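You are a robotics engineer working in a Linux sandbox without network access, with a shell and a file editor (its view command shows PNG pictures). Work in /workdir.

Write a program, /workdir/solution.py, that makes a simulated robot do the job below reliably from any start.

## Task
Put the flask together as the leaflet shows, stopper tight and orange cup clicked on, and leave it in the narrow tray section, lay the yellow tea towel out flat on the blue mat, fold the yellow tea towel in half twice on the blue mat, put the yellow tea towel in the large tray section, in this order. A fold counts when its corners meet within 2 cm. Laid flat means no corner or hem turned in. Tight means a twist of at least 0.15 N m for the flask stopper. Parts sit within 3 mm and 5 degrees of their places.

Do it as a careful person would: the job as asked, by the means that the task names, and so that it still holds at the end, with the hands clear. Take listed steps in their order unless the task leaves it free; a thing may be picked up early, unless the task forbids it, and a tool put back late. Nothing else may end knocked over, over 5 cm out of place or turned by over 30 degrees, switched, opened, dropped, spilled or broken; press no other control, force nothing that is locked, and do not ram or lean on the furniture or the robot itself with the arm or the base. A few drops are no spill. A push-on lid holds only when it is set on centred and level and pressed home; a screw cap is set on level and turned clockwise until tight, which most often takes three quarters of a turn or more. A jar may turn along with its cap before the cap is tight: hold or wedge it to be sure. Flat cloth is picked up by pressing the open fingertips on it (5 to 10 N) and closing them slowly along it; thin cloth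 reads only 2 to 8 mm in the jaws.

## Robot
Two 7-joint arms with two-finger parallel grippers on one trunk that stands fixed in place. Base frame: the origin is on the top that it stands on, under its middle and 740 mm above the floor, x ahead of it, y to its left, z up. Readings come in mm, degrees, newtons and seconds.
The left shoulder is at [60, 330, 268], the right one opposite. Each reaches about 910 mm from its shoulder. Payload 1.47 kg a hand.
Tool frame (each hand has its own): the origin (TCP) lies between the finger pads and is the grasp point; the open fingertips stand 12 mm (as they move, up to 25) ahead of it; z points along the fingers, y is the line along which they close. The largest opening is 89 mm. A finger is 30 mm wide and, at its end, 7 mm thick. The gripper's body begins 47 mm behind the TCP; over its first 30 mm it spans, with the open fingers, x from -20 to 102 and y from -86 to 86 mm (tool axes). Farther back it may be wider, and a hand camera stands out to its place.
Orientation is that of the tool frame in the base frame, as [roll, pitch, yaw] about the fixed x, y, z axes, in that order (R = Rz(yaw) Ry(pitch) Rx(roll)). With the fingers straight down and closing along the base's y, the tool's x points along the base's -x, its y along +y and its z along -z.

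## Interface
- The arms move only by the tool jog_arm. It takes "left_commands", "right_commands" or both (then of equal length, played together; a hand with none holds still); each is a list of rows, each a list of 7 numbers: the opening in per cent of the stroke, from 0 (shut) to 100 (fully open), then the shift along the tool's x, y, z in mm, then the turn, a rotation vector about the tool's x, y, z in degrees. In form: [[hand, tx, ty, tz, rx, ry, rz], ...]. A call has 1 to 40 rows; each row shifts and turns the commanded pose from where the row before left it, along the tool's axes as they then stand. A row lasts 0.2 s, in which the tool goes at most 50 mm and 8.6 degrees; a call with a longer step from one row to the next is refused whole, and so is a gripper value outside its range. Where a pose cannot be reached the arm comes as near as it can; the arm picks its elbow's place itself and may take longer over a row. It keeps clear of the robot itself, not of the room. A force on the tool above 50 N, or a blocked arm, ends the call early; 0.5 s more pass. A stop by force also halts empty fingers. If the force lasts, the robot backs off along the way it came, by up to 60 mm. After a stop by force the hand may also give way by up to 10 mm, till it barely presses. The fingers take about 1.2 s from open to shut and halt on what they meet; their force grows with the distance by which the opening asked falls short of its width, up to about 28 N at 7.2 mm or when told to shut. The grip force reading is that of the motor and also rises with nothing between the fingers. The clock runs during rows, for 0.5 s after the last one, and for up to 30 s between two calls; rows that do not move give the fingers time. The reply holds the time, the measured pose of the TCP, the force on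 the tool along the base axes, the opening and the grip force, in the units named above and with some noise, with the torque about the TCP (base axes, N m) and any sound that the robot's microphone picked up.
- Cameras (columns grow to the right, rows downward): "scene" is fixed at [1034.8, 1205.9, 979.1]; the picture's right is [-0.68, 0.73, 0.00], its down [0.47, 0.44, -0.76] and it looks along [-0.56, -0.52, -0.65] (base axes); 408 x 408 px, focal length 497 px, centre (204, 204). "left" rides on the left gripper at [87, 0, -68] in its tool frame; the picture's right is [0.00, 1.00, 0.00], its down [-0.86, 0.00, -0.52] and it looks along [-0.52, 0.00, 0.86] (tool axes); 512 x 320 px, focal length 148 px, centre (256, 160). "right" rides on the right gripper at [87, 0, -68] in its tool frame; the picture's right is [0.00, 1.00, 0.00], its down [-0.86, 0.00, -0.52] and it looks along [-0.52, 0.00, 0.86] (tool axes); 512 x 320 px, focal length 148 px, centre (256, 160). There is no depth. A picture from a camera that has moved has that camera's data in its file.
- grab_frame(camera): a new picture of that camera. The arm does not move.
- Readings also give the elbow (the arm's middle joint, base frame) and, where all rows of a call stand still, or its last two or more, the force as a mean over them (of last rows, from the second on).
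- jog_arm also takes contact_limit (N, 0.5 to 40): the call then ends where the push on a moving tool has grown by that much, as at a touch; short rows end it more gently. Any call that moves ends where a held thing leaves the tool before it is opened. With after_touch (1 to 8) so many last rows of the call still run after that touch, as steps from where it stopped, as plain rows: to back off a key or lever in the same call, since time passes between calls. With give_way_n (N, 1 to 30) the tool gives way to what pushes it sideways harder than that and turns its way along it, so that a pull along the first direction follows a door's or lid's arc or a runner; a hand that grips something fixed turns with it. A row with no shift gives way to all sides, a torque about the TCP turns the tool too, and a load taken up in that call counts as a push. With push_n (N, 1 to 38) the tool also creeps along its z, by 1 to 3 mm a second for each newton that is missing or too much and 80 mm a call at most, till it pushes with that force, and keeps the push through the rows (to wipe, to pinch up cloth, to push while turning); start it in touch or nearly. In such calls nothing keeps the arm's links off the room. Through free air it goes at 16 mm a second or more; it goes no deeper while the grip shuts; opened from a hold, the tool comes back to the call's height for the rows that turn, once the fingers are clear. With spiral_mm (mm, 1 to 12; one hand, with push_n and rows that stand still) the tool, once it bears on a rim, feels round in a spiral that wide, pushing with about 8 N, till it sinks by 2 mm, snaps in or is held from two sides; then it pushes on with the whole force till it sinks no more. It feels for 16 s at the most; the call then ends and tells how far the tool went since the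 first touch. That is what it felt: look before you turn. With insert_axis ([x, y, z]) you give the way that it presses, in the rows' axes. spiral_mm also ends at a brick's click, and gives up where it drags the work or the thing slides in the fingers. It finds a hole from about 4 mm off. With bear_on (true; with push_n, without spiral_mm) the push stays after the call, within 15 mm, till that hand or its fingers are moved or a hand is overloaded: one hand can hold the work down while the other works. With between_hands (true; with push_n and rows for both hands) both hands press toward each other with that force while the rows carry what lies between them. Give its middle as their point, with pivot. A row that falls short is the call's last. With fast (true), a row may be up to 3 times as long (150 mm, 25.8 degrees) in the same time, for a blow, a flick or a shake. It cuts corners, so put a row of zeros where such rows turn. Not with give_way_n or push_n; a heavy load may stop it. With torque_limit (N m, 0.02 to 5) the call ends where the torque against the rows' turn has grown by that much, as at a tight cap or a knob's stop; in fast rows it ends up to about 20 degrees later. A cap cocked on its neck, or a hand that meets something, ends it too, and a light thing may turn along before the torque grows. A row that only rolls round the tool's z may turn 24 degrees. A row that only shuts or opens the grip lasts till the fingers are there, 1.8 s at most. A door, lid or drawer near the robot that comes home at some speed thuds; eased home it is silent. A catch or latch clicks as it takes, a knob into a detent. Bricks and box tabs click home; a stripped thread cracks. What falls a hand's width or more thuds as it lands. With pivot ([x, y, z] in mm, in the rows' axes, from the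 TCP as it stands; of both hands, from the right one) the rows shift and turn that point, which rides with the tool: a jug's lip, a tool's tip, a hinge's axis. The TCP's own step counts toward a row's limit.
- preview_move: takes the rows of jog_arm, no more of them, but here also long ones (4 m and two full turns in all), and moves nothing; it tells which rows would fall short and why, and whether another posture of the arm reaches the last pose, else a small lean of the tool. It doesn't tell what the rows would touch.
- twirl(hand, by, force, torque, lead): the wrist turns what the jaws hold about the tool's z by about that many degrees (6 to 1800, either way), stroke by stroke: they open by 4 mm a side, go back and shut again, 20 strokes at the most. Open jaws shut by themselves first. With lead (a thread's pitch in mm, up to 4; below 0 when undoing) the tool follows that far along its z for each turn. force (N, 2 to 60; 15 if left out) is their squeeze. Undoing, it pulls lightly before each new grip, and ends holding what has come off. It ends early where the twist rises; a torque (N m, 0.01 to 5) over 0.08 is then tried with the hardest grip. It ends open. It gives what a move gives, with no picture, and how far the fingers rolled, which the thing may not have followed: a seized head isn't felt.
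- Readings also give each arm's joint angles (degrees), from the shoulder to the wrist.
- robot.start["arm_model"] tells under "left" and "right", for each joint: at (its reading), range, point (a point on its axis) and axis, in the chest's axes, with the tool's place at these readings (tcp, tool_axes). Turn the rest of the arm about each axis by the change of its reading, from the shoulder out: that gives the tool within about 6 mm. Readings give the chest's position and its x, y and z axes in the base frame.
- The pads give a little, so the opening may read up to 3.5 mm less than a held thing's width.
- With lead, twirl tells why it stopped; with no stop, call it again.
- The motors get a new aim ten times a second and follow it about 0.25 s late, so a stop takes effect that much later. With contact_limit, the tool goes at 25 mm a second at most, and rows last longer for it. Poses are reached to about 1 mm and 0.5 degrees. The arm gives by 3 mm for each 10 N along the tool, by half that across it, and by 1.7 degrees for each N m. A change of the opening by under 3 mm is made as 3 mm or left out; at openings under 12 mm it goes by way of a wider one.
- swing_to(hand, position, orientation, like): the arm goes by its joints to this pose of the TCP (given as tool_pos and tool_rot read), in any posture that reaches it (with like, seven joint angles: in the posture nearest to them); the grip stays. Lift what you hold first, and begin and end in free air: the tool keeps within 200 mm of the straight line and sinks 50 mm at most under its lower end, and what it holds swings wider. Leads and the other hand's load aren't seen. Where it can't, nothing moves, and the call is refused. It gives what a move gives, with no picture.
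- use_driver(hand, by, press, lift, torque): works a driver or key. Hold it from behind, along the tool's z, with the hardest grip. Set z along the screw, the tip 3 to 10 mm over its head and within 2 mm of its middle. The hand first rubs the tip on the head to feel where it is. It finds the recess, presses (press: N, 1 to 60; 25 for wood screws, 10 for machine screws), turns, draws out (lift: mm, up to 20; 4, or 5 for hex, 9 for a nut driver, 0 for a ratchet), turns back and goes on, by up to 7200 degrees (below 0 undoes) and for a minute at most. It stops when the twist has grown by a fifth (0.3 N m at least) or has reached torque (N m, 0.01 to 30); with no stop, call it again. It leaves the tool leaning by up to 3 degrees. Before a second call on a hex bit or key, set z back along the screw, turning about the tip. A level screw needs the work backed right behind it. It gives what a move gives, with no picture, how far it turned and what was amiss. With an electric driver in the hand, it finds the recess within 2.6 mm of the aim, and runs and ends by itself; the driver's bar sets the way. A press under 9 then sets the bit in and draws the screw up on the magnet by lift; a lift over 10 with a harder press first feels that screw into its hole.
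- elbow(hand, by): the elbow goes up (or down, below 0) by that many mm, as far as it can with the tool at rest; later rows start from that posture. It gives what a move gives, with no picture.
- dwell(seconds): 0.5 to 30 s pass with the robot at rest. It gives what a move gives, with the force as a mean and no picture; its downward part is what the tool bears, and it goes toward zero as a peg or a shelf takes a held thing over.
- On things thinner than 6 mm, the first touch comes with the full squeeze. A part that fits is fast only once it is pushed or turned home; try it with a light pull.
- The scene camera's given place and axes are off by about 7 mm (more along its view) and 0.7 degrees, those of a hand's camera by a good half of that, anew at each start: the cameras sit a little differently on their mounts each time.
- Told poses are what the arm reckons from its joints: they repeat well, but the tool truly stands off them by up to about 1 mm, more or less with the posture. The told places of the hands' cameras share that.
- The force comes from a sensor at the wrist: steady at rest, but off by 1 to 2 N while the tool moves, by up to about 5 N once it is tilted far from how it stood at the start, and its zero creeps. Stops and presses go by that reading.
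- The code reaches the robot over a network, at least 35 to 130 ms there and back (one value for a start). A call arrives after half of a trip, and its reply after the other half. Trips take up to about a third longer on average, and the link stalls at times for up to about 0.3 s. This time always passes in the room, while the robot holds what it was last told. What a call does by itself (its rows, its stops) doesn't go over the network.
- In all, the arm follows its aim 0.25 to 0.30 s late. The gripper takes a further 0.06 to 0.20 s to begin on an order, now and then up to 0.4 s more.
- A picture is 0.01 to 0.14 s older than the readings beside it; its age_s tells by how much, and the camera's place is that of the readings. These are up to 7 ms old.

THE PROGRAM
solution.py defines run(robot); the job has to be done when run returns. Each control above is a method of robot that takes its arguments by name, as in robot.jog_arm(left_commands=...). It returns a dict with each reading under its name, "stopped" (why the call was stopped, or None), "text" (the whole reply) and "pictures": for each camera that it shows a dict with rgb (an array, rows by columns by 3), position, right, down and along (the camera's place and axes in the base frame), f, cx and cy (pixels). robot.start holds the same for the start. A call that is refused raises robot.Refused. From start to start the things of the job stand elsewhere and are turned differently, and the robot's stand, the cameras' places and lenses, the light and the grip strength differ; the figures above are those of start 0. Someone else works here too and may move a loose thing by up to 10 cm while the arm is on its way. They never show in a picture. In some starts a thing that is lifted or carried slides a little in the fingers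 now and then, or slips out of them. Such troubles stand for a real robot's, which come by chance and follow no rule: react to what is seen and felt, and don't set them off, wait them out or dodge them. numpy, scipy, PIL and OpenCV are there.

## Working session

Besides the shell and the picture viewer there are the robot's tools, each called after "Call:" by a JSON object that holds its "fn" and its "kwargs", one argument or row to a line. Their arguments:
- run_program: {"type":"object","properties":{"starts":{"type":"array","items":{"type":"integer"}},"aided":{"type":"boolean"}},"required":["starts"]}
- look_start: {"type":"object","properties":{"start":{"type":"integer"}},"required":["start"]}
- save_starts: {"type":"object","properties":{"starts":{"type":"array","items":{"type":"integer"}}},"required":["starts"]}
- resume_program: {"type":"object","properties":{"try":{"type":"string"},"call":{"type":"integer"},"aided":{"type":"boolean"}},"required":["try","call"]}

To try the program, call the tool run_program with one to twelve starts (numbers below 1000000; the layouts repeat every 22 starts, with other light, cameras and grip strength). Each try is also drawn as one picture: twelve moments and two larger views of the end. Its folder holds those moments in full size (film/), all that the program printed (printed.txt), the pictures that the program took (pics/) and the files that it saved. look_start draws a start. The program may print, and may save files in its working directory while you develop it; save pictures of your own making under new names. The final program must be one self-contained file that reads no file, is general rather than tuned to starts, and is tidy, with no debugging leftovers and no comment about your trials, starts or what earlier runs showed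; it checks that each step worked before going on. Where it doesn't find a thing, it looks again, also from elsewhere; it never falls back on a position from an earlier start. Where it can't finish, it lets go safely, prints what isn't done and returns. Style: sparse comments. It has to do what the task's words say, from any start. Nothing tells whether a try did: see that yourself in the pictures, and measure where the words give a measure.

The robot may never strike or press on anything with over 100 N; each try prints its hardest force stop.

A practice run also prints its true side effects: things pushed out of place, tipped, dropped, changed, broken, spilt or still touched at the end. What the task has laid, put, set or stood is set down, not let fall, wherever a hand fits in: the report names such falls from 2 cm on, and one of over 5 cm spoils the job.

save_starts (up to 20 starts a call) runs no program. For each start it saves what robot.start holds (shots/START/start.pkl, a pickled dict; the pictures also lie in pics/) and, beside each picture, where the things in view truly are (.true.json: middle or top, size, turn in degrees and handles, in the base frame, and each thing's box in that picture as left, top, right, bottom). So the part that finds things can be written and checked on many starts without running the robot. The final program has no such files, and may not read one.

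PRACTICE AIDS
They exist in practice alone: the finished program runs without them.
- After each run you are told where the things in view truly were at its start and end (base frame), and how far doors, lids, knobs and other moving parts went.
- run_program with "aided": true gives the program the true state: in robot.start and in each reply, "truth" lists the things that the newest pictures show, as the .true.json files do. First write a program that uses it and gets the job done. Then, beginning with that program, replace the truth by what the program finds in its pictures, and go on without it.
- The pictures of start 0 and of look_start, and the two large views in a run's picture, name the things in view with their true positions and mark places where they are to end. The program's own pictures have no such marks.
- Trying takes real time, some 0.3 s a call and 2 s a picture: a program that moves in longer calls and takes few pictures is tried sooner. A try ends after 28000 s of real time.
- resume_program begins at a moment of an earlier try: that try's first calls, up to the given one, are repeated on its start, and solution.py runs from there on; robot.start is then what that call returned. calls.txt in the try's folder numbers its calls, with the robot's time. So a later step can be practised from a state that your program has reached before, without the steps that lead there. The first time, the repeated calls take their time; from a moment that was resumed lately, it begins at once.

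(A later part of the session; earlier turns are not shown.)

```bash
cd /workdir && cat src/d_things.py src/e_cloth.py src/f_bench.py src/r_main.py src/x1.py src/z_dev.py
```

```text
# ---------------------------------------------------------------- flask parts and tray

class Part(NamedTuple):
    """An upright round part, in mm."""
    name: str
    tinted: Callable
    width: float
    height: float
    rims: tuple         # radii of the circles that its top shows
    depth: float        # how far down the fingertips take it
    set_on: float       # its top above the flask's foot when it is let go
    home: float         # its top above the flask's foot when it is in place


def is_grey(warm, red):
    return (np.abs(warm) < 0.35) & (np.abs(red) < 0.2)


def is_green(warm, red):
    return (red < -0.2) & (warm > red)


def is_orange(warm, red):
    return (red > 0.15) & (red > 0.45 * warm)


BODY = Part('flask body', is_green, 58, 136, (12.5, 15.5), 56, 136, 136)
STRAINER = Part('strainer', is_grey, 22, 42, (9.0, 11.3), 18, 156, 146)
STOPPER = Part('stopper', is_grey, 39, 31, (18.5,), 22, 156, 149)
WHITE_CUP = Part('white cup', is_grey, 47, 40, (22.0,), 26, 157, 157)
ORANGE_CUP = Part('orange cup', is_orange, 58, 52, (27.5,), 32, 169, 164)
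FLASK = ORANGE_CUP._replace(name='flask', height=164, depth=56)
PARTS = BODY, ORANGE_CUP, WHITE_CUP, STOPPER, STRAINER


def roundness(view, grid, z, radius, width):
    """How well the edges seen at height z run along a circle about each cell (-1 to 1), and where it is seen."""
    colours, seen = view.sample(grid.points(z))
    logs = cv2.GaussianBlur(np.log(colours), (0, 0), 0.7 * width / grid.cell)
    dx, dy = np.gradient(logs, grid.cell, axis=(0, 1))
    weight = seen / ((dx * dx + dy * dy).sum(2) + (0.06 / width) ** 2)
    steps = np.arange(-int((radius + 3 * width) / grid.cell), int((radius + 3 * width) / grid.cell) + 1) * grid.cell
    x, y = np.meshgrid(steps, steps, indexing='ij')
    ring = np.exp(-0.5 * ((np.hypot(x, y) - radius) / width) ** 2)
    ring /= ring.sum()
    angle = 2 * np.arctan2(y, x)
    score = (cv2.filter2D((dx * dx - dy * dy).sum(2) * weight, -1, ring * np.cos(angle))
             + cv2.filter2D(2 * (dx * dy).sum(2) * weight, -1, ring * np.sin(angle)))
    return score, cv2.filter2D(seen.astype(float), -1, ring)


def peak(grid, score):
    i, j = np.unravel_index(np.argmax(score), score.shape)
    near = score[max(i - 1, 0):i + 2, max(j - 1, 0):j + 2]
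    shift = np.zeros(2)
    if near.shape == (3, 3):
        for axis, (a, b, c) in enumerate((near[:, 1], near[1, :])):
            shift[axis] = 0.5 * (a - c) / min(a - 2 * b + c, -1e-9)
    return grid.place((i, j) + shift), float(score[i, j])


def part_map(views, part, grid):
    rim = np.mean(part.rims)
    scores, seen = zip(*[roundness(view, grid, part.height, rim, 1.6) for view in views])
    score = sum(scores) / np.maximum(sum(seen), 1.5)
    tint = vote(views, part.tinted, 0.3 * part.height if part is BODY else part.height, grid)
    tint = ndimage.uniform_filter(tint, int(1.3 * rim / grid.cell))
    return score * np.clip(tint / 0.5, 0.2, 1)


def find_parts(views, parts, taken=()):
    """Where each part most likely stands; `taken` lists (place, radius) where none can be."""
    places, taken = {}, list(taken)
    for part in parts:
        score = part_map(views, part, TABLE)
        for xy, radius in taken:
            score[TABLE.within(xy, radius + part.width / 2 - 4)] = 0
        xy, best = peak(TABLE, score)
        log('part', part.name, xy.round(1), round(best, 2))
        if best > 0.3:
            places[part] = xy
            taken.append((xy, part.width / 2))
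    return places


def find_top(view, part, near, z):
    """The middle of a part's top circle close to a guess, or None."""
    grid = Grid(near - 60, near + 60, 0.6)
    score = np.mean([roundness(view, grid, z, rim, 0.8)[0] for rim in part.rims], axis=0)
    xy, best = peak(grid, np.where(grid.within(near, 12), score, 0))
    log('top', part.name, xy.round(1), round(best, 2))
    return xy if best > 0.3 and dist(xy, near) < 11 else None


TRAY_SIZE, TRAY_HEIGHT, TRAY_FLOOR = np.array([345.0, 220.0]), 28, 6
NARROW_AT, DIVIDER_AT, LARGE_AT = -127, -85, 42


def is_brown(warm, red):
    return (warm > 0.2) & (red > 0.1) & (red > 0.42 * warm)


def large_section(tray):
    return Box(tray.world((LARGE_AT, 0)), (248, 208), tray.yaw)


def find_tray(views, earlier=None):
    """The tray, turned so that its first axis runs from the narrow section to the large one."""
    brown = np.minimum(vote(views, is_brown, 0), vote(views, is_brown, TRAY_HEIGHT))
    outline = TABLE.outline(morph(morph(brown > 0.7, cv2.MORPH_CLOSE, 3), cv2.MORPH_OPEN, 25))
    if len(outline) < 300:
        raise Trouble('the tray is not in sight')
    rough = Box.around(outline)
    tray = Box(rough.centre, TRAY_SIZE, rough.yaw + (0 if rough.size[0] > rough.size[1] else 90))
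    if earlier:     # the flask may hide the narrow end
        tray = Box(tray.centre, TRAY_SIZE, earlier.yaw + wrap(tray.yaw - earlier.yaw, 180))
        along = tray.local(outline)[:, 0]
        tray.centre += tray.axes[0] * (along.max() - TRAY_SIZE[0] / 2)
        outline = outline[along > along.max() - 220]

    def misfit(pose):
        return Box(pose[:2], TRAY_SIZE - 3, pose[2]).outside(outline)

    fit = optimize.least_squares(misfit, np.r_[tray.centre, tray.yaw], loss='cauchy')
    log('tray', fit.x.round(1), np.percentile(np.abs(fit.fun), 80).round(1))
    if np.percentile(np.abs(fit.fun), 80) > 9:
        raise Trouble('the tray is partly hidden')
    trays = [Box(fit.x[:2], TRAY_SIZE, fit.x[2] + flip) for flip in (0, 180)]
    return trays[0] if earlier else max(trays, key=lambda tray: divider_contrast(views, tray))


def divider_contrast(views, tray):
    local = Grid((DIVIDER_AT - 20, -80), (DIVIDER_AT + 20, 80), 2.0)
    points = np.dstack([tray.world(local.xy), local.points(TRAY_HEIGHT)[..., 2]])
    spreads = [np.ptp(np.log(colours).mean((1, 2))) for colours, seen in (view.sample(points) for view in views)
               if seen.all()]
    return float(np.mean(spreads)) if spreads else 0.0


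# ---------------------------------------------------------------- the towel in pictures

FRINGE = 3.0        # silhouettes come out this much too large on each side
CHECK = 40.0        # the pitch of the towel's stripes


def is_cream(warm, red):
    return (warm > 0.1) & (red < 0.42 * warm + 0.03) & (red > -0.05)


def towel_mask(view, mat, z=3, grid=TABLE):
    colours, seen = view.sample(grid.points(z))
    warm, red = chroma(colours)
    yellow = morph(is_yellow(warm, red) & seen & (grid.xy[..., 1] < 925), cv2.MORPH_OPEN, 1)
    pale = is_cream(warm, red) | ((mat.outside(grid.xy) < -6) & (warm > -0.07) & (red > -0.13))
    near = morph(yellow, cv2.MORPH_DILATE, round(24 / grid.cell))
    mask = morph(morph(yellow, cv2.MORPH_CLOSE, round(9 / grid.cell)) | (pale & near & seen), cv2.MORPH_OPEN, 1)
    labels, count = ndimage.label(mask)
    if not count:
        return mask
    sizes = ndimage.sum(yellow, labels, range(1, count + 1))
    return ndimage.binary_fill_holes(labels == 1 + np.argmax(sizes))


class Shape:
    """The towel's silhouette on the table."""

    def __init__(self, view, mat, z=3, box=None):
        self.view, self.z = view, z
        self.mask = towel_mask(view, mat, z)
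        self.cells = TABLE.xy[self.mask]
        self.outline = TABLE.outline(self.mask)
        if len(self.cells) < 500:
            raise Trouble('the towel is not in sight')
        self.centre = self.cells.mean(0)
        self.area = len(self.cells) * TABLE.cell ** 2
        self.box = box or Box.around(self.outline)

    def inward(self, xy, radius=55):
        """The heading from a point of the outline into the cloth."""
        return heading(self.cells[np.linalg.norm(self.cells - xy, axis=1) < radius].mean(0) - xy)

    def corners(self, radius=60, sharpest=0.42):
        """Points of the outline with little cloth about them."""
        kernel = disc(round(radius / TABLE.cell)).astype(np.float32)
        cover = cv2.filter2D(self.mask.astype(np.float32), -1, kernel / kernel.sum(), borderType=cv2.BORDER_CONSTANT)
        cover = cover[tuple(np.round((self.outline - TABLE.low) / TABLE.cell).astype(int).T)]
        found = []
        for i in np.argsort(cover):
            if cover[i] < sharpest and all(dist(self.outline[i], xy) > 1.5 * radius for xy in found):
                found.append(self.outline[i])
        return found

    def farthest(self, xy):
        return self.outline[np.argmax(np.linalg.norm(self.outline - xy, axis=1))]

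    def extreme(self, toward):
        return self.outline[np.argmax(self.outline @ np.asarray(toward, float))]

    def corner(self, signs):
        """The cloth's corner that belongs to a corner of its box."""
        return self.extreme(np.asarray(signs) @ self.box.axes)

    def runs_along(self, xy, angle, radius=45):
        """How well the checks on top at a place run along and across a heading, from -1 to 1."""
        grid = Grid(xy - radius, xy + radius, 2.0)
        warm = cv2.GaussianBlur(chroma(self.view.sample(grid.points(self.z))[0])[0], (0, 0), 1)
        dx, dy = np.gradient(warm)
        weight = (dx * dx + dy * dy) * grid.within(xy, radius)
        return float(np.average(np.cos(4 * (np.arctan2(dy, dx) - np.radians(angle))), weights=weight + 1e-12))

    def square_corner(self, signs):
        """Where the two hems that run toward a corner of the box would meet."""
        local = self.box.local(self.outline) * signs
        short = self.box.size / 2 - local
        meet = self.box.size / 2
        for axis in (0, 1):
            on_hem = (short[:, axis] < 40) & (short[:, 1 - axis] > 45) & (short[:, 1 - axis] < 100)
            if on_hem.any():
                meet[axis] = np.median(local[on_hem, axis])
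        return self.box.world(meet * signs)

    def gap(self, signs):
        """How much cloth is missing at a corner."""
        return float((self.square_corner(signs) - self.corner(signs)) @ unit(np.asarray(signs) @ self.box.axes))

    def stripes(self, signs):
        """How far from the hems the first stripes run at a corner."""
        grid = Grid((12, 12), (12 + 2 * CHECK,) * 2, 2.0)
        xy = self.square_corner(signs) - (grid.xy + FRINGE) * signs @ self.box.axes
        warm = chroma(self.view.sample(np.dstack([xy, grid.points(self.z)[..., 2]]))[0])[0]
        waves = np.sum(-warm[..., None] * np.exp(2j * np.pi * grid.xy / CHECK), axis=(0, 1))
        return np.angle(waves) / (2 * np.pi) % 1 * CHECK


# ---------------------------------------------------------------- the work place

PARK = at((330, -120), 300), down(50)
LEFT_VIEWS = [((330, 600, 260), 90), ((350, 620, 260), 0), ((330, 600, 240), -90), ((345, 380, 360), 0)]
RIGHT_VIEWS = [((350, 130, 240), 90), ((350, 130, 300), 0), ((380, 100, 200), -70)]


class Bench:
    """The arms with their cameras, and where the mat and the tray are."""

    def __init__(self, robot):
        self.arms = Arms(robot)
        self.lens = {LEFT: Lens(), RIGHT: Lens(), "scene": Lens()}
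        self.mat = self.tray = None

    def look(self, hand):
        return View(self.arms.picture(hand), self.lens[hand])

    def tour(self, hand, poses, shift=(0, 0, 0)):
        views = []
        for pos, yaw in poses:
            self.arms.rise(hand, 240 if self.arms.pos(hand)[0] > 200 else 330)
            self.arms.swing(hand, np.add(pos, shift), down(yaw))
            views.append(self.look(hand))
        return views

    def park(self):
        self.arms.rise(RIGHT, 170)
        self.arms.swing(RIGHT, *PARK)

    def survey(self):
        """Look the table over with both hands and true up their cameras; gives the left hand's views."""
        views = self.tour(LEFT, LEFT_VIEWS[:2])
        others = self.tour(RIGHT, RIGHT_VIEWS)
        self.park()
        views += self.tour(LEFT, LEFT_VIEWS[2:])
        close = self.tour(LEFT, [((400, 400, 180), 130)])
        balance(views)
        balance(others)
        self.mat = calibrate(views + close, rough_mat(views), learn_mat=True)
        calibrate(others, self.mat, learn_mat=False)
        self.tray = find_tray(views)
        return views

    def check_tray(self):
        """Look whether the tray has been moved; a new place counts once two looks agree on it."""
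        places = [self.tray]
        for attempt in range(4):
            try:
                tray = find_tray(self.tour(LEFT, LEFT_VIEWS[:2], shift=(0, 60 - 30 * attempt, 15 * attempt)), self.tray)
            except Trouble:
                continue
            for place in places:
                if dist(tray.centre, place.centre) < 12 and abs(wrap(tray.yaw - place.yaw)) < 6:
                    self.tray = place
                    return
            places.append(tray)


def run(robot):
    bench = Bench(robot)
    try:
        FlaskWork(bench, bench.survey()).run()
    except (Trouble, robot.Refused) as why:
        print('Flask:', why)
        return
    try:
        TowelWork(bench).run()
    except (Trouble, robot.Refused) as why:
        print('Towel:', why)


def run(robot):
    BUDGET[0] = 3700
    bench = Bench(robot)
    try:
        FlaskWork(bench, bench.survey()).run()
    except (Trouble, robot.Refused) as why:
        print('Flask:', why)
        return
    work = TowelWork(bench)
    while time.time() - T0 < BUDGET[0] - 450:
        try:
            log('STAGE spread')
            strip = work.fold_lengthwise(work.spread())
            packet = strip and work.fold_across(strip)
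            for count in range(3):
                if not packet or mismatch() > 23:
                    break
                if count < 2:
                    log('STAGE relay')
                    packet = work.carry(packet, np.array([work.far - 32, work.middle + 200]), np.array([0, 1.]), np.array([1., 0]), 1)
                else:
                    work.stow(packet)
        except (Trouble, robot.Refused) as why:
            log('note refused', why)
        except TimeUp:
            break
        finally:
            work.put_down()

# ---- dev only
import time, pickle
T0 = time.time()
import os
LOG = open('trace.txt', 'a')
START = int(os.getcwd().split('start')[-1].split('_')[0]) if 'start' in os.getcwd() else 0
VAR = dict(lay=START % 3, fold=START % 3, stow=START // 3 % 3)
BUDGET = [1e9]
class TimeUp(BaseException): pass
def log(*a):
    print(*a, file=LOG, flush=True)
    if a[0] in ('length', 'STAGE spread', 'LAY') and time.time() - T0 > BUDGET[0] + (200 if a[0] == 'LAY' else 0): raise TimeUp
def load_chains():
    s = pickle.load(open('/workdir/shots/1/start.pkl', 'rb'))
    return {h: Chain(s['arm_model'][h], np.array(s['chest position'])) for h in (LEFT, RIGHT)}
NCALL = [0]
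def trace(arms, name, args):
    s = arms.state
    NCALL[0] += 1
    hands = [h for h in (LEFT, RIGHT) if h + '_commands' in args or args.get('hand') == h] or [LEFT, RIGHT]
    known = ('t:', 'left_', 'right_', 'chest', 'left joints allow', 'right joints allow', 'stops so far', 'hardest press', 'the left forearm leant XX')
    extra = [l for l in s['text'].split('\n') if not l.startswith(known)]
    opts = {k: v for k, v in args.items() if not k.endswith('_commands') and k not in ('hand', 'position', 'orientation', 'like')}
    line = '  [%d|%.1f|%.0f] %s %s' % (NCALL[0], s['t'], time.time() - T0, name, opts or '')
    for h in hands:
        line += ' %s p%s r%s F%s M%s w%.1f g%.0f q%s' % (h[0].upper(), s[h + '_tool_pos'], [round(v) for v in s[h + '_tool_rot']], s[h + '_force'], s[h + '_moment'], s[h + '_grip_width'], s[h + '_grasp_force'], [round(v) for v in s[h + '_joint angles']])
    log(line.replace(', ', ','), [e[:150] for e in extra] or '')

TRUTH = {}
NPIC = [0]
def record(arms, camera, reply, tag=''):
    seen = {t['name']: t for t in reply.get('truth', [])}
    TRUTH.update(seen)
    arms.truth = TRUTH
    os.makedirs('data', exist_ok=True)
    NPIC[0] += 1
    NCALL[0] += 1
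    keep = {k: v for k, v in reply.items() if k not in ('pictures', 'text', 'truth')}
    pickle.dump(dict(camera=camera, picture=reply['pictures'][camera], truth=dict(TRUTH), seen=list(seen), state=keep), open('data/%03d.pkl' % NPIC[0], 'wb'))
    log('  PIC', NPIC[0], camera, 'call', NCALL[0])
TNAME = {'strainer': 'tea strainer', 'stopper': 'flask stopper', 'flask': 'orange cup'}
def tr(part):
    t = TRUTH.get(TNAME.get(part.name, part.name))
    if t: log('   TRUTH', part.name, t['centre'], t['tilt'], t['yaw'], t['foot_top_z'])
def tw():
    t = TRUTH.get('yellow tea towel')
    if t:
        c = np.array(t['own_corners'])
        log('   TOWEL', [[int(v) for v in k] for k in c], t['lies_open'], t['top_z'], 'd', [round(dist(c[i, :2], c[j, :2])) for i in range(4) for j in range(i)])
def near_corner(xy):
    t = TRUTH.get('yellow tea towel')
    if not t: return None
    d = [dist(c[:2], xy) for c in t['own_corners']]
    return 'c%d@%d' % (np.argmin(d), min(d))

def restore(bench, run):
    """Calibration of an earlier try, for resumed runs."""
    cache = f'/workdir/runs/{run}/bench.pkl'
    if not os.path.exists(cache):
        ds = [pickle.load(open(f'/workdir/runs/{run}/data/{k:03d}.pkl', 'rb')) for k in range(1, 9)]
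        vs = [View(d['picture'], bench.lens[d['camera']]) for d in ds]
        views, others = vs[:2] + vs[5:7], vs[2:5]
        balance(views); balance(others)
        mat = calibrate(views + vs[7:], rough_mat(views), True)
        calibrate(others, mat, False)
        tray = find_tray(views)
        pickle.dump(({h: (l.mount, l.gain) for h, l in bench.lens.items()}, (mat.centre, mat.size, mat.yaw), (tray.centre, tray.size, tray.yaw)), open(cache, 'wb'))
    lens, mat, tray = pickle.load(open(cache, 'rb'))
    for h, (m, g) in lens.items():
        bench.lens[h].mount, bench.lens[h].gain = m, g
    bench.mat, bench.tray = Box(*mat), Box(*tray)

def claim():
    """A running number, so that calls made together can try different things."""
    n = 0
    while True:
        try:
            os.mkdir(f'/workdir/viz/claim{n}')
            log('VARIANT', n, time.strftime('%H:%M:%S'))
            return n
        except FileExistsError:
            n += 1

def mismatch():
    c = TRUTH['yellow tea towel']['own_corners']
    return max(dist(a[:2], b[:2]) for a in c for b in c)
```

```bash
cd /workdir && cat src/g_flask.py; cat t_ver.py t_set.py ctx.py ev2.py; cat src/x2.py src/x3.py
```

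```text
# ---------------------------------------------------------------- the flask

HOLD_HEADING, HOLD_HEIGHT = 100.0, 65.0
WORK_YAW = HOLD_HEADING - 180
CLEAR = 235         # TCP height at which an empty hand passes over the flask


class FlaskWork:
    """The left hand builds the flask on a free spot while the right hand holds its body."""

    def __init__(self, bench, views):
        self.bench, self.arms = bench, bench.arms
        self.places = find_parts(views, PARTS)
        self.loose = list(PARTS)
        self.spot = self.neck = None
        self.foot = 0.0
        self.in_hand = np.zeros(3)
        self.towel = TABLE.xy[towel_mask(views[-1], bench.mat)]

    def free_spot(self):
        things = np.vstack([self.towel[::7], *self.places.values()])
        low = self.bench.mat.corner((0, -1))[1]

        def room(xy):
            hand = xy - np.outer(np.arange(0, 200, 20), direction(HOLD_HEADING))
            return min(np.linalg.norm(things[:, None] - hand, axis=2).min(), 120) - 0.2 * dist(xy, (435, low + 140))

        return max((np.array([x, y]) for x in (420, 435, 470) for y in np.arange(low + 90, 300, 15)), key=room)

    def inspect(self, part, near, top):
        """Two pictures half a turn apart give a top's middle in line with the tool; None if it is not there."""
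        arms, found = self.arms, []
        outward = arms.outward(LEFT, near)
        now = wrap(heading(arms.rot(LEFT)[:, 0]) - arms.outward(LEFT, arms.pos(LEFT)))
        if arms.width(LEFT) < 60:
            arms.set_grip({LEFT: 89})
        for side in (90, -90) if now > 0 else (-90, 90):
            arms.travel(LEFT, at(near, top + 90), down(outward + side), over=CLEAR)
            found.append(find_top(self.bench.look(LEFT), part, near, top))
            if found[-1] is None:
                return None
        tr(part)
        return np.mean(found, axis=0) if dist(*found) < 12 else None

    def locate(self, part):
        for attempt in range(4):
            if part in self.places:
                xy = self.inspect(part, self.places[part], part.height)
                if xy is not None:
                    self.places[part] = xy
                    return xy
            views = self.bench.tour(LEFT, LEFT_VIEWS, shift=(25 * attempt, -30 * attempt, 0))
            self.places = find_parts(views, self.loose, [] if self.neck is None else [(self.neck, 45)])
            for other in self.loose: tr(other)
        raise Trouble(f'the {part.name} was not found')

    def grasp_yaw(self, part, xy, opening, failed):
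        """The turn of the hand that leaves its fingers most room."""
        def room(yaw):
            tips = np.array([xy + direction(yaw + 90) * side * (opening / 2 + out) + direction(yaw) * along
                             for side in (-1, 1) for out in (0, 12) for along in (-15, 0, 15)])
            gaps = [np.linalg.norm(tips - place, axis=1).min() - other.width / 2
                    for other, place in self.places.items() if other is not part]
            shunned = any(abs(yaw - other) < 35 for other in failed)
            return min(14, self.bench.tray.outside(tips).min(), *gaps) - 0.02 * abs(yaw) - 50 * shunned
        return 0 if part is BODY else max(range(-70, 101, 10), key=room)

    def holds(self, part):
        return abs(self.arms.width(LEFT) - part.width + 1) < 4

    def grasp(self, part, top, yaw, opening):
        arms = self.arms
        arms.swing(LEFT, at(top, top[2] + 40), down(yaw))
        arms.set_grip({LEFT: opening})
        if arms.feel(LEFT, top[2] - part.depth + fingers(part.width), 4):
            arms.shift([LEFT], UP * 3)
        if top[2] - arms.pos(LEFT)[2] + fingers(part.width) > part.depth / 2:
            arms.set_grip({LEFT: 0})
            if self.holds(part):
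                self.in_hand = arms.rot(LEFT).T @ (top - arms.pos(LEFT)) * (1, 0, 1)
                return True
            arms.set_grip({LEFT: opening})
        log('grasp failed', part.name)
        arms.rise(LEFT, top[2] + 90)
        return False

    def pick(self, part):
        opening, yaws = min(part.width + 24, 89), []
        for _ in range(5):
            xy = self.locate(part)
            yaws.append(self.grasp_yaw(part, xy, opening, yaws))
            if self.grasp(part, at(xy, part.height), yaws[-1], opening):
                return
        raise Trouble(f'the {part.name} could not be gripped')

    def carry(self, part, top, yaw):
        """Bring the held part's top to a place, just clear of the other things; tell whether it is still held."""
        arms, rot = self.arms, down(yaw)
        goal = top - rot @ self.in_hand
        low = 66 + part.height + self.in_hand[2]
        turning = goal[:2] + direction(HOLD_HEADING) * (165 if goal[2] > low else 0)
        arms.rise(LEFT, low)
        for pos in at(turning, low), at(turning, goal[2]), goal:
            if self.holds(part):
                arms.go(LEFT, pos, rot, step=28, around=True, hold=1)
                arms.tidy(LEFT)
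        if not self.holds(part): log('slipped', part.name, arms.pos(LEFT))
        return self.holds(part)

    def top_held(self):
        return self.arms.pos(LEFT)[2] - self.in_hand[2]

    def let_go(self, part):
        self.arms.set_grip({LEFT: min(part.width + 20, 89)})
        self.arms.shift([LEFT], UP * (45 - self.in_hand[2]), step=25)

    def stand(self, part, xy, floor, yaw):
        """Carry the held part to a place and stand it there."""
        if not self.carry(part, at(xy, floor + part.height + 40), yaw):
            return False
        self.arms.feel(LEFT, floor + part.height + self.in_hand[2] - 6, 4)
        log('stand', part.name, self.top_held() - part.height - floor)
        held = self.holds(part)
        self.let_go(part)
        return held

    def hold_pose(self, back, z):
        along = at(direction(HOLD_HEADING), 0)
        return at(self.spot, z) - along * back, frame(along, UP)

    def set_up(self):
        """Stand the body on a free spot and take it in the right hand."""
        arms = self.arms
        self.spot = self.free_spot()
        self.foot = 1.0 if self.bench.mat.outside(self.spot) < 25 else 0.0
        for _ in range(4):
            self.pick(BODY)
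            if self.stand(BODY, self.spot, self.foot, WORK_YAW):
                self.places[BODY] = self.spot
                if dist(self.locate(BODY), self.spot) < 20:
                    break
        else:
            raise Trouble('the flask body could not be stood on a free spot')
        self.spot = self.places.pop(BODY)
        self.loose.remove(BODY)
        arms.swing(RIGHT, *self.hold_pose(200, 210))
        arms.go(RIGHT, *self.hold_pose(75, HOLD_HEIGHT), step=30)
        arms.go(RIGHT, *self.hold_pose(6, HOLD_HEIGHT), step=5, contact_limit=5)
        arms.set_grip({RIGHT: 0})
        if abs(arms.width(RIGHT) - BODY.width) > 5:
            raise Trouble('the right hand missed the flask')
        self.neck = self.inspect(BODY, self.spot, self.foot + BODY.height)
        if self.neck is None:
            raise Trouble('the neck of the flask was not found')

    def set_on(self, part, stack):
        """Fetch a part and lower it onto the flask, whose top is at `stack`."""
        arms = self.arms
        for _ in range(4):
            self.pick(part)
            if self.carry(part, at(self.neck, self.foot + stack + part.height + 14), WORK_YAW):
                break
        else:
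            raise Trouble(f'the {part.name} keeps slipping away')
        goal = self.foot + part.set_on
        arms.feel(LEFT, goal + self.in_hand[2] - (0 if part is STRAINER else 4), 8, step=3)
        log('set on', part.name, self.top_held() - goal)
        for _ in range(2):
            if self.top_held() > goal + 5:
                arms.push(LEFT, 9, spiral_mm=4)
                log('set on spiral', part.name, self.top_held() - goal)

    def press(self, part, force):
        """Press on the flask's top with the shut fingertips; tell whether the part is home."""
        arms = self.arms
        arms.go(LEFT, at(self.neck, self.foot + part.set_on + 45))
        arms.set_grip({LEFT: 0})
        arms.feel(LEFT, self.foot + part.home + 18, 2)
        if force:
            arms.push(LEFT, force)
        top = arms.tips(LEFT)[2] - self.foot
        log('press', part.name, top, top - part.home)
        arms.shift([LEFT], UP * 35)
        return abs(top - part.home) < 2.5

    def screw(self):
        """Turn the held stopper until it is tight."""
        arms = self.arms
        arms.push(LEFT, 8)
        for _ in range(3):
            arms.call('twirl', {LEFT: None}, hand=LEFT, by=1000, force=28, torque=0.3, lead=3)
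            log('twirl', arms.state['stopped'])
            if 'torque asked for' in arms.state['text']:
                return
        raise Trouble('the stopper does not come tight')

    def fit(self, part, stack):
        self.set_on(part, stack)
        if part is STOPPER:
            self.screw()
        if part is ORANGE_CUP:
            self.arms.push(LEFT, 14)
        self.let_go(part)
        if not self.press(part, 26 if part is ORANGE_CUP else 0):
            raise Trouble(f'the {part.name} does not sit in its place')
        self.loose.remove(part)
        self.places.pop(part, None)

    def free_right_hand(self):
        self.arms.set_grip({RIGHT: 89})
        self.arms.move({RIGHT: [self.hold_pose(75, HOLD_HEIGHT), self.hold_pose(200, 210)]}, step=30)
        self.arms.swing(RIGHT, *PARK)

    def find_flask(self, *guesses):
        """Find the standing flask at one of some (place, floor), or else anywhere on the table."""
        for xy, floor in guesses:
            self.neck, self.foot = self.inspect(FLASK, xy, floor + FLASK.height), floor
            if self.neck is not None:
                return
        self.loose, self.places = [FLASK], {}
        self.neck, self.foot = self.locate(FLASK), 0.0

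    def stow(self):
        arms, bench = self.arms, self.bench
        bench.check_tray()
        for attempt in range(4):
            place = bench.tray.world((NARROW_AT, 45))
            arms.set_grip({LEFT: 82})
            arms.travel(LEFT, at(self.neck, CLEAR + 30), down(WORK_YAW), over=CLEAR + 30)
            held = self.grasp(FLASK, at(self.neck, self.foot + FLASK.height), WORK_YAW, 82)
            if attempt == 0:
                self.free_right_hand()
            stood = held and self.stand(FLASK, place, TRAY_FLOOR, 0)
            self.find_flask(*[(place, TRAY_FLOOR), (self.neck, self.foot)][::1 if stood else -1])
            if not (stood and self.press(ORANGE_CUP, 0)) and not self.press(ORANGE_CUP, 20):
                raise Trouble('the orange cup has come off its seat')
            for part in PARTS: tr(part)
            if self.foot == TRAY_FLOOR and dist(self.neck, place) < 15:
                return
        raise Trouble('the flask does not stand in the narrow section')

    def run(self):
        self.set_up()
        stack = BODY.height
        for part in STRAINER, STOPPER, WHITE_CUP, ORANGE_CUP:
            self.fit(part, stack)
            stack = part.home
        self.stow()
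from dev import *
import sys
FRINGE=3
OFF={0:(32,23),1:(20,23),2:(20,12),3:(32,12)}
def checks(offsets,size,cell):
    u,v=[np.clip((7-np.abs(wrap(np.arange(3,size,cell)-o,40)))/3,0,1) for o in offsets]
    return -np.add.outer(u,v).astype(np.float32)
def top_corner(view,z,corner,axes,offsets,size=56,cell=1.5):
    best=(-1,None,0)
    tpl=checks(offsets,size,cell)
    steps=np.arange(-5+3,36+size,cell)
    loc=np.stack(np.meshgrid(steps,steps,indexing='ij'),-1)
    for a in range(-18,19,3):
        ax=axes@turn(UP*a)[:2,:2]
        xy=corner-loc@ax
        warm=chroma(view.sample(np.dstack([xy,np.full(xy.shape[:2],z)]))[0])[0].astype(np.float32)
        warm=np.clip(warm,0,None)
        r=cv2.matchTemplate(warm,tpl,cv2.TM_CCOEFF_NORMED)
        i,j=np.unravel_index(r.argmax(),r.shape)
        if r[i,j]>best[0]: best=(float(r[i,j]),corner-(loc[i,j]-3)@ax,a)
    return best
if __name__=='__main__':
  S=pickle.load(open('viz/set.pkl','rb')); rows=[]; ims=[]
  for o in sorted(S,key=lambda o:o['m']):
    lens=Lens(); lens.mount,lens.gain=o['mount'],o['gain']
    v=View(o['pic'],lens); mat=Box(*o['mat']); z=16 if o['tray'] else 10
    sh=Shape(v,mat,z); c=o['c']
    sg=np.sign(sh.box.local(c[:,:2].mean(0)))
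    axes=sh.box.axes*sg[:,None]; size=sh.box.size
    if size[0]>size[1]: axes=axes[::-1]; size=size[::-1]
    s=sh.corner(sg)-FRINGE*axes.sum(0)
    ncc,t,a=top_corner(v,z,s,axes,OFF[o['top']])
    print('%s %2d %s m%3d | ncc %.2f d %2d err %2d a%3d | size %d %d fill %.2f gap %2d'%(o['run'][1:3]+o['run'][-2:],o['k'],'T' if o['tray'] else 'M',o['m'],ncc,dist(s,t),dist(t,c[o['top'],:2]),a,*size,sh.area/size.prod(),sh.gap(sg)))
"""collect pictures of finished packets -> viz/set.pkl"""
from ctx import *
import sys,ev
VERBOSE[0]=False
out=[]
for pre in sys.argv[1:]:
  for path in sorted(glob.glob(f'runs/{pre}*')):
    run=path[5:]
    E=ev.events(path); top=None; lens=None; stage=None
    for i,e in enumerate(E):
        if e[0]=='T': last=e
        if e[0]=='STAGE':
            stage=e[1].split()[1]
            if stage=='fold1': top=int(np.argmin(last[2][:,0]+last[2][:,1]))
        if e[0]=='box' and stage in('fold2','stow') and top is not None:
            c=last[2]; m=max(dist(a[:2],b[:2]) for a in c for b in c)
            if m>130: continue
            if lens is None: lens,mat=bench_of(run)
            d=load(run,last[1])
            out.append(dict(run=run,k=last[1],pic=d['picture'],mount=lens[LEFT].mount,gain=lens[LEFT].gain,mat=(mat.centre,mat.size,mat.yaw),c=c,top=top,m=m,tray=c[:,1].mean()>620))
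print(len(out),sum(o['tray'] for o in out),sorted(round(o['m']) for o in out))
pickle.dump(out,open('viz/set.pkl','wb'))
from dev import *
import re,ast
def bench_of(run):
    """lens, mat, tray from the trace of a run"""
    L=[l for l in open(f'runs/{run}/trace.txt') if l.startswith('calib 10')]
    f=lambda l:[np.array([float(v) for v in m.split()]) for m in re.findall(r'\[([-\d. e+]+)\]',l)][-2:]
    lens={LEFT:Lens(),RIGHT:Lens()}
    lens[LEFT].mount,m=f(L[0]); lens[RIGHT].mount,_=f(L[1])
    vs=[View(d['picture'],lens[d['camera']]) for d in (load(run,k) for k in range(1,8))]
    balance(vs[:2]+vs[5:7]); balance(vs[2:5])
    return lens,Box(m[:2],m[2:4],m[4])
def view_of(run,k,lens):
    d=load(run,k); return View(d['picture'],lens[d['camera']]),d
"""one line per fold2 / carry trial"""
import ev,sys,glob,re,numpy as np
def mm(c): return round(max(np.linalg.norm(a[:2]-b[:2]) for a in c for b in c))
rows=[]
for path in sorted(sum([glob.glob(f'runs/{a}*') for a in sys.argv[1:]],[])):
    cur=None
    for e in ev.events(path):
        if e[0]=='T': last=e
        if e[0]=='STAGE': cur=None; stage=e[1].split()[1]
        if e[0]=='VARIANT':
            c=last[2]; d=sorted(np.linalg.norm(c[i,:2]-c[j,:2]) for i in range(4) for j in range(i))
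            cur=dict(v=e[1][8:],run=path[-2:],inp=round(d[1]) if 'fold' in e[1] else mm(c),T=[],w=None,tray=stage=='stow'); rows.append(cur)
        elif cur is not None:
            if e[0]=='pinch': cur['w']=re.findall(r'\]\), ([\d.]+)',e[1])[0]
            if e[0]=='T' and cur['w']: cur['T'].append(e)
for r in sorted(rows,key=lambda r:r['v']):
    print(r['v'],r['run'],'T' if r['tray'] else ' ','in',r['inp'],'w',r['w'],'P%s'%(r['T'][-1][1] if r['T'] else ''),[mm(t[2]) for t in r['T'][('fold' in r['v']):]],(r['T'][-1][2]-r['T'][-1][2][np.argmin(r['T'][-1][2][:,2])])[:,:2].tolist().__str__().replace(', ',',') if r['T'] else '')

def run(robot):
    bench = Bench(robot); arms = bench.arms
    restore(bench, '011_start2')
    v = claim()
    off, bite = [(0, 44), (20, 44)][v]
    work = TowelWork(bench)
    whole = work.overview()
    target = (whole.corner((-1, 1)) + whole.corner((1, 1))) / 2
    end = whole.box.corner((0, -1))
    shape = work.see((end[0] - 20, end[1] + 20, 210), 6)
    along = whole.box.axes[1]
    across = whole.box.axes[0]
    hem = (shape.corner((-1, -1)) + shape.corner((1, -1))) / 2 + along * FRINGE + across * off
    target = target - along * FRINGE + across * off
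    rot = down(whole.box.yaw, 5, heading(along))
    grasp = work.hem_grasp(hem, -along, rot, bite)
    arms.travel(LEFT, grasp.pose[0] + UP * 50, grasp.pose[1], over=110)
    work.pinch({LEFT: grasp}, 8, rows=6)
    def snap():
        bench.look(LEFT); tw(); bench.look('scene')
    def lead(marks, step=25):
        arms.move({LEFT: [tips_at(at(target + along * s, z), down(whole.box.yaw, lean, heading(along))) for s, z, lean in marks]}, step, hold=1)
    snap()
    lead([(-340, 90, 0), (-230, 170, 0)]); snap()
    lead([(-125, 110, 0)]); snap()
    lead([(-70, 55, 0), (-bite + 3, 16, 0)], 20); snap()
    arms.set_grip({LEFT: 36}); snap()
    lead([(-25, 20, 0), (18, 20, 0)], 10)
    arms.shift([LEFT], (0, 10, 30), (0, -20, 60), step=25)
    work.see((360, target[1] - 100, 240), 10)

def centre_of_push(arms):
    rot, force = arms.rot(LEFT), arms.force(LEFT)
    moment = np.array(arms.state['left_moment']) * 1000 - np.cross(rot[:, 2] * fingers(arms.width(LEFT)), force)
    return (rot.T @ moment)[0] / (rot.T @ force)[2]

def run(robot):
    bench = Bench(robot); arms = bench.arms
    restore(bench, '011_start2')
    v = claim()
    work = TowelWork(bench)
    def snap(s=''):
        bench.look(LEFT); log('note', s, arms.width(LEFT), round(arms.tips(LEFT)[2], 1), round(centre_of_push(arms)), arms.force(LEFT)[2]); tw()
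    strip = work.overview()
    across, along = strip.box.axes
    for side, bite, h in [[(-1, 46, 3), (1, 46, 2), (-1, 46, 3.8), (1, 58, 3)], []][v]:
        log('VARIANT', side, bite, h)
        near, far = work.end_of(strip.box, side, 6)
        out = along * side
        edge = far + unit(near - far) * 40
        opening = bite + 12
        def pose(o):
            lean = min(9, np.degrees(np.arcsin(h / (o + 7))))
            return tips_at(at(edge + out * (o / 2 - bite), 8), down(strip.box.yaw, -lean, heading(out)))
        p, r = pose(opening)
        arms.travel(LEFT, p + UP * 50, r, over=110)
        arms.grip[LEFT] = arms.percent(opening)
        arms.go(LEFT, p + UP * 20, r, hold=3)
        arms.go(LEFT, p - UP * 8, r, step=5, contact_limit=4)
        arms.push(LEFT, 8)
        snap('down')
        os_ = np.linspace(opening, 6, 7)
        rows = []
        for a, b in zip(os_, os_[1:]):
            (p0, r0), (p1, r1) = pose(a), pose(b)
            rows.append([b / 0.89, *(r0.T @ (p1 - p0)), *rotvec(r0.T @ r1)])
        rows.append([0] * 7)
        for part in rows[:2], rows[2:4], rows[4:]:
            arms.jog({LEFT: part}, push_n=8)
            snap('closing')
        arms.grip[LEFT] = 0
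        arms.shift([LEFT], UP * 25, step=15, hold=2)
        work.draw(edge, -out, [(bite + 20, 70)], yaw=0)
        snap('lifted')
        work.draw(edge, -out, [(bite - 10, 25)], yaw=0)
        arms.set_grip({LEFT: 70})
        work.draw(edge, -out, [(bite - 20, 12), (-35, 12), (-35, 60)], 12, yaw=0)
```

```bash
cd /workdir && python3 ev2.py 056 | grep -E "^(fold|stow) 0" ; cat ev.py | head -40; cat dev.py; cat mock.py | head -80
```

```text
fold 0 59   in 16 w 4.9 P46 [51, 14, 14] [[0,0],[1,-5],[-4,3],[-4,-11]]
fold 0 61   in 12 w 6.3 P61 [59, 26, 21] [[-3,1],[0,0],[-2,-20],[3,-8]]
fold 0 62   in 5 w 6.4 P51 [52, 15, 15] [[-9,-12],[0,0],[3,-4],[2,-2]]
fold 0 63   in 19 w 4.9 P80 [51, 14, 14] [[-7,-1],[-11,-9],[0,0],[3,-6]]
fold 0 65   in 2 w 6.7 P46 [47, 9, 9] [[-4,1],[-5,-5],[0,0],[3,-1]]
fold 0 67   in 11 w 4.7 P61 [57, 7, 6] [[-6,1],[-2,2],[-1,5],[0,0]]
fold 0 68   in 7 w 6.1 P40 [58, 19, 19] [[0,-11],[4,-19],[0,0],[3,-5]]
stow 0 59   in 15 w 6.4 P75 [44, 42, 12, 14] [[-1,-2],[2,-4],[0,0],[-1,-14]]
stow 0 60   in 11 w 7.2 P54 [11, 10, 15, 17] [[0,0],[6,1],[6,16],[15,6]]
stow 0 61   in 21 w 10.8 P65 [103, 158, 174, 175] [[0,0],[-107,-132],[9,-4],[10,-2]]
stow 0 62   in 15 w 10.1 P55 [14, 16, 20, 19] [[-1,-2],[0,0],[0,-15],[3,-19]]
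stow 0 62   in 21 w 6.7 P107 [33, 32, 14, 16] [[5,15],[-1,13],[3,1],[0,0]]
stow 0 63   in 14 w 4.9 P84 [26, 27, 16, 16] [[-2,13],[-1,5],[0,0],[-4,16]]
stow 0 66   in 18 w 7.6 P72 [19, 17, 29, 21] [[0,0],[-3,4],[-8,19],[-1,4]]
stow 0 67   in 16 w 0.0 P [] 
stow 0 68   in 18 w 5.1 P48 [50, 49, 21, 18] [[0,0],[4,-1],[0,-17],[-2,1]]
"""compact history of a run: ev.py spread|fold runs..."""
import re,sys,ast,glob,numpy as np
def events(run):
    ev=[]; pic=None
    for l in open(f'{run}/trace.txt'):
        l=l.strip().replace('np.float64','').replace('array','')
        if l.startswith('PIC'): pic=int(l.split()[1])
        elif l.startswith('TOWEL'):
            m=re.match(r'TOWEL (\[\[.*\]\]) ([-\d.]+) ([-\d.]+)',l); ev.append(('T',pic,np.array(ast.literal_eval(m[1])),float(m[2]),float(m[3])))
        elif l.startswith('['):
            if 'left the tool' in l: ev.append(('LOST',l[:14]))
            if 'passed its limit' in l: ev.append(('FORCE',l[:14]))
        elif l: ev.append((l.split()[0],l))
    return ev
def spread(run):
    out=''; on=False; last=None; pend=None
    for e in events(run):
        if e[0]=='STAGE': on='spread' in e[1]; out+=' || ' if on else ''
        if not on: continue
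        if e[0]=='T':
            last=e
            if pend: out+='%s=%.2f(P%d) '%(pend,e[3],e[1]); pend=None
        if e[0]=='length':
            m=re.findall(r'c(\d)@(\d+)',e[1]); out+='%d[%s%s] '%(float(e[1].split()[1]),*[a if int(b)<45 else '-' for a,b in m])
        if e[0]=='flaps': out+='M '
        if e[0]=='LAY': pend='L'+e[1].split()[1]
        if e[0]=='VARIANT' and pend=='L-1': pend+='v'+e[1].split()[2]
        if e[0] in('LOST','FORCE','FLAT'): out+=e[0]+' '
        if e[0]=='note' and 'hems' in e[1]: out+='g'+','.join(re.findall(r'\]\), (-?\d+)\)',e[1]))+' '
        if e[0]=='note' and 'iron' in e[1]: out+='i '
    print(run[-2:],out)
def fold(run):
    on=False; prev=None; print('==',run)
    for e in events(run):
        if e[0]=='FLAT': print(' flat P%d'%last[1],last[2].tolist(),last[3])
        if e[0]=='T': last=e
        if e[0]=='STAGE': on='spread' not in e[1]; continue
        if not on: continue
        if e[0]=='T':
            c=e[2]
import pickle,sys,numpy as np,cv2,glob,os,time
def log(*a):
    if VERBOSE[0]: print(*a)
VERBOSE=[True]
for f in ['a_head','b_motion','c_view','d_things','e_cloth']:
    if os.path.exists(f'/workdir/src/{f}.py'): exec(compile(open(f'/workdir/src/{f}.py').read(),f,'exec'))
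def load(run,k): return pickle.load(open(f'/workdir/runs/{run}/data/{k:03d}.pkl','rb'))
def top_image(v,grid=None,z=0):
    c,seen=v.sample((grid or TABLE).points(z)); c=np.clip(c,0,255)*np.where(seen,1,0.3)[...,None]
    return np.ascontiguousarray(c.astype(np.uint8)[::-1,::-1,::-1])
import pickle, sys, numpy as np, os
import solution as S
from solution import *
S.log = lambda *a: print(*a) if a and str(a[0]).startswith(('STAGE', 'reach')) else None
class Mock:
    class Refused(Exception): pass
    def __init__(self):
        self.start = pickle.load(open('/workdir/shots/1/start.pkl', 'rb'))
        self.s = {k: v for k, v in self.start.items() if k != 'pictures'}
        self.s['stopped'] = None; self.s['text'] = 'torque asked for'
        self.chain = S.load_chains()
        self.p = {h: np.array(self.s[h + '_tool_pos'], float) for h in BOTH}
        self.r = {h: Rotation.from_euler('xyz', self.s[h + '_tool_rot'], degrees=True).as_matrix() for h in BOTH}
        self.closed = 3; self.t = 0; self.n = 0
    def update(self, h, tag):
        q = self.chain[h].inverse(self.p[h], self.r[h])
        if q is None: self.bad.append((h, self.p[h].round()))
        else: self.s[h + '_joint angles'] = list(q)
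        self.s[h + '_tool_pos'] = list(self.p[h]); self.s[h + '_tool_rot'] = list(Rotation.from_matrix(self.r[h]).as_euler('xyz', degrees=True))
    def done(self):
        import traceback
        if self.bad: print('  unreachable', len(self.bad), self.bad[0], self.bad[-1], [f.name for f in traceback.extract_stack()[2:-5]][-3:])
        self.n += 1
        return dict(self.s)
    def jog_arm(self, left_commands=None, right_commands=None, **o):
        self.bad = []
        assert not (left_commands and right_commands) or len(left_commands) == len(right_commands)
        for h, rows in ((LEFT, left_commands), (RIGHT, right_commands)):
            assert rows is None or 0 < len(rows) <= 40
            for row in rows or []:
                assert np.linalg.norm(row[1:4]) <= 50 * (3 if o.get('fast') else 1) and np.linalg.norm(row[4:]) <= 8.6 and 0 <= row[0] <= 100, row
                self.p[h] = self.p[h] + self.r[h] @ row[1:4]; self.r[h] = self.r[h] @ turn(row[4:])
                self.s[h + '_grip_width'] = max(row[0] * 0.89, self.closed)
                self.update(h, 'jog')
        return self.done()
    def swing_to(self, hand, position, orientation, like):
        self.bad = []
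        self.p[hand] = np.array(position); self.r[hand] = Rotation.from_euler('xyz', orientation, degrees=True).as_matrix()
        self.update(hand, 'swing'); return self.done()
    def twirl(self, **k): self.bad = []; return self.done()
    elbow = twirl
POLY = [None]
def fake_mask(view, mat, z=3, grid=TABLE):
    m = np.zeros(TABLE.xy.shape[:2], np.uint8)
    cv2.fillPoly(m, [((np.array(POLY[0]) - TABLE.low) / 2)[:, ::-1].astype(np.int32)], 1)
    return m > 0
S.towel_mask = fake_mask
S.vote = lambda *a: np.zeros(3)
S.Shape.runs_along = lambda *a: 0.2
S.Shape.stripes = lambda *a: np.array([20., 23])
def rect(x0, x1, y0, y1): return [(x0, y0), (x1, y0), (x1, y1), (x0, y1)]
def main():
  for my in (327, 277):
    print('mat', my); d = my - 327
    robot = Mock(); bench = Bench(robot)
    bench.mat = Box((267, my), (405, 515), 0); bench.tray = Box((280, 820 + d), TRAY_SIZE, 2)
    bench.look = lambda h: None; bench.check_tray = lambda: None
    bench.park()
    if 'f' in sys.argv[1]:
        POLY[0] = rect(200, 330, 270, 540)
        P = dict(zip(PARTS, np.array([(84, 646), (169, 645), (248, 626), (356, 645), (500, 694.)])))
        S.find_parts = lambda *a: dict(P); S.find_top = lambda v, p, near, z: near
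        work = FlaskWork(bench, [None])
        grasp = work.grasp
        def g(part, *a): robot.closed = part.width - 1; return grasp(part, *a)
        work.grasp = g
        press = work.press
        def pr(part, f): robot.closed = 0; press(part, f); return True
        work.press = pr
        work.run(); print('calls', robot.n)
    if 't' in sys.argv[1]:
        robot.closed = 3
        work = TowelWork(bench)
        def poly(p): POLY[0] = np.array(p) + (0, d)
        poly([(230, 300), (320, 270), (335, 511), (200, 400)]); shape = work.overview()
        poly([(205, 570), (300, 240), (440, 130), (420, 300)]); print(work.take_diagonal(shape))
        poly([(225, 610), (225, 100), (450, 230), (350, 350), (450, 460)]); print(work.take_long_hem())
        work.lay(1, True)
        for way, p in ((-1, rect(220, 515, 115, 552)), (-1, rect(220, 515, 115, 552)), (-1, rect(220, 515, 115, 552)), (1, rect(155, 452, 115, 552))):
            poly(p); shape = work.overview()
```

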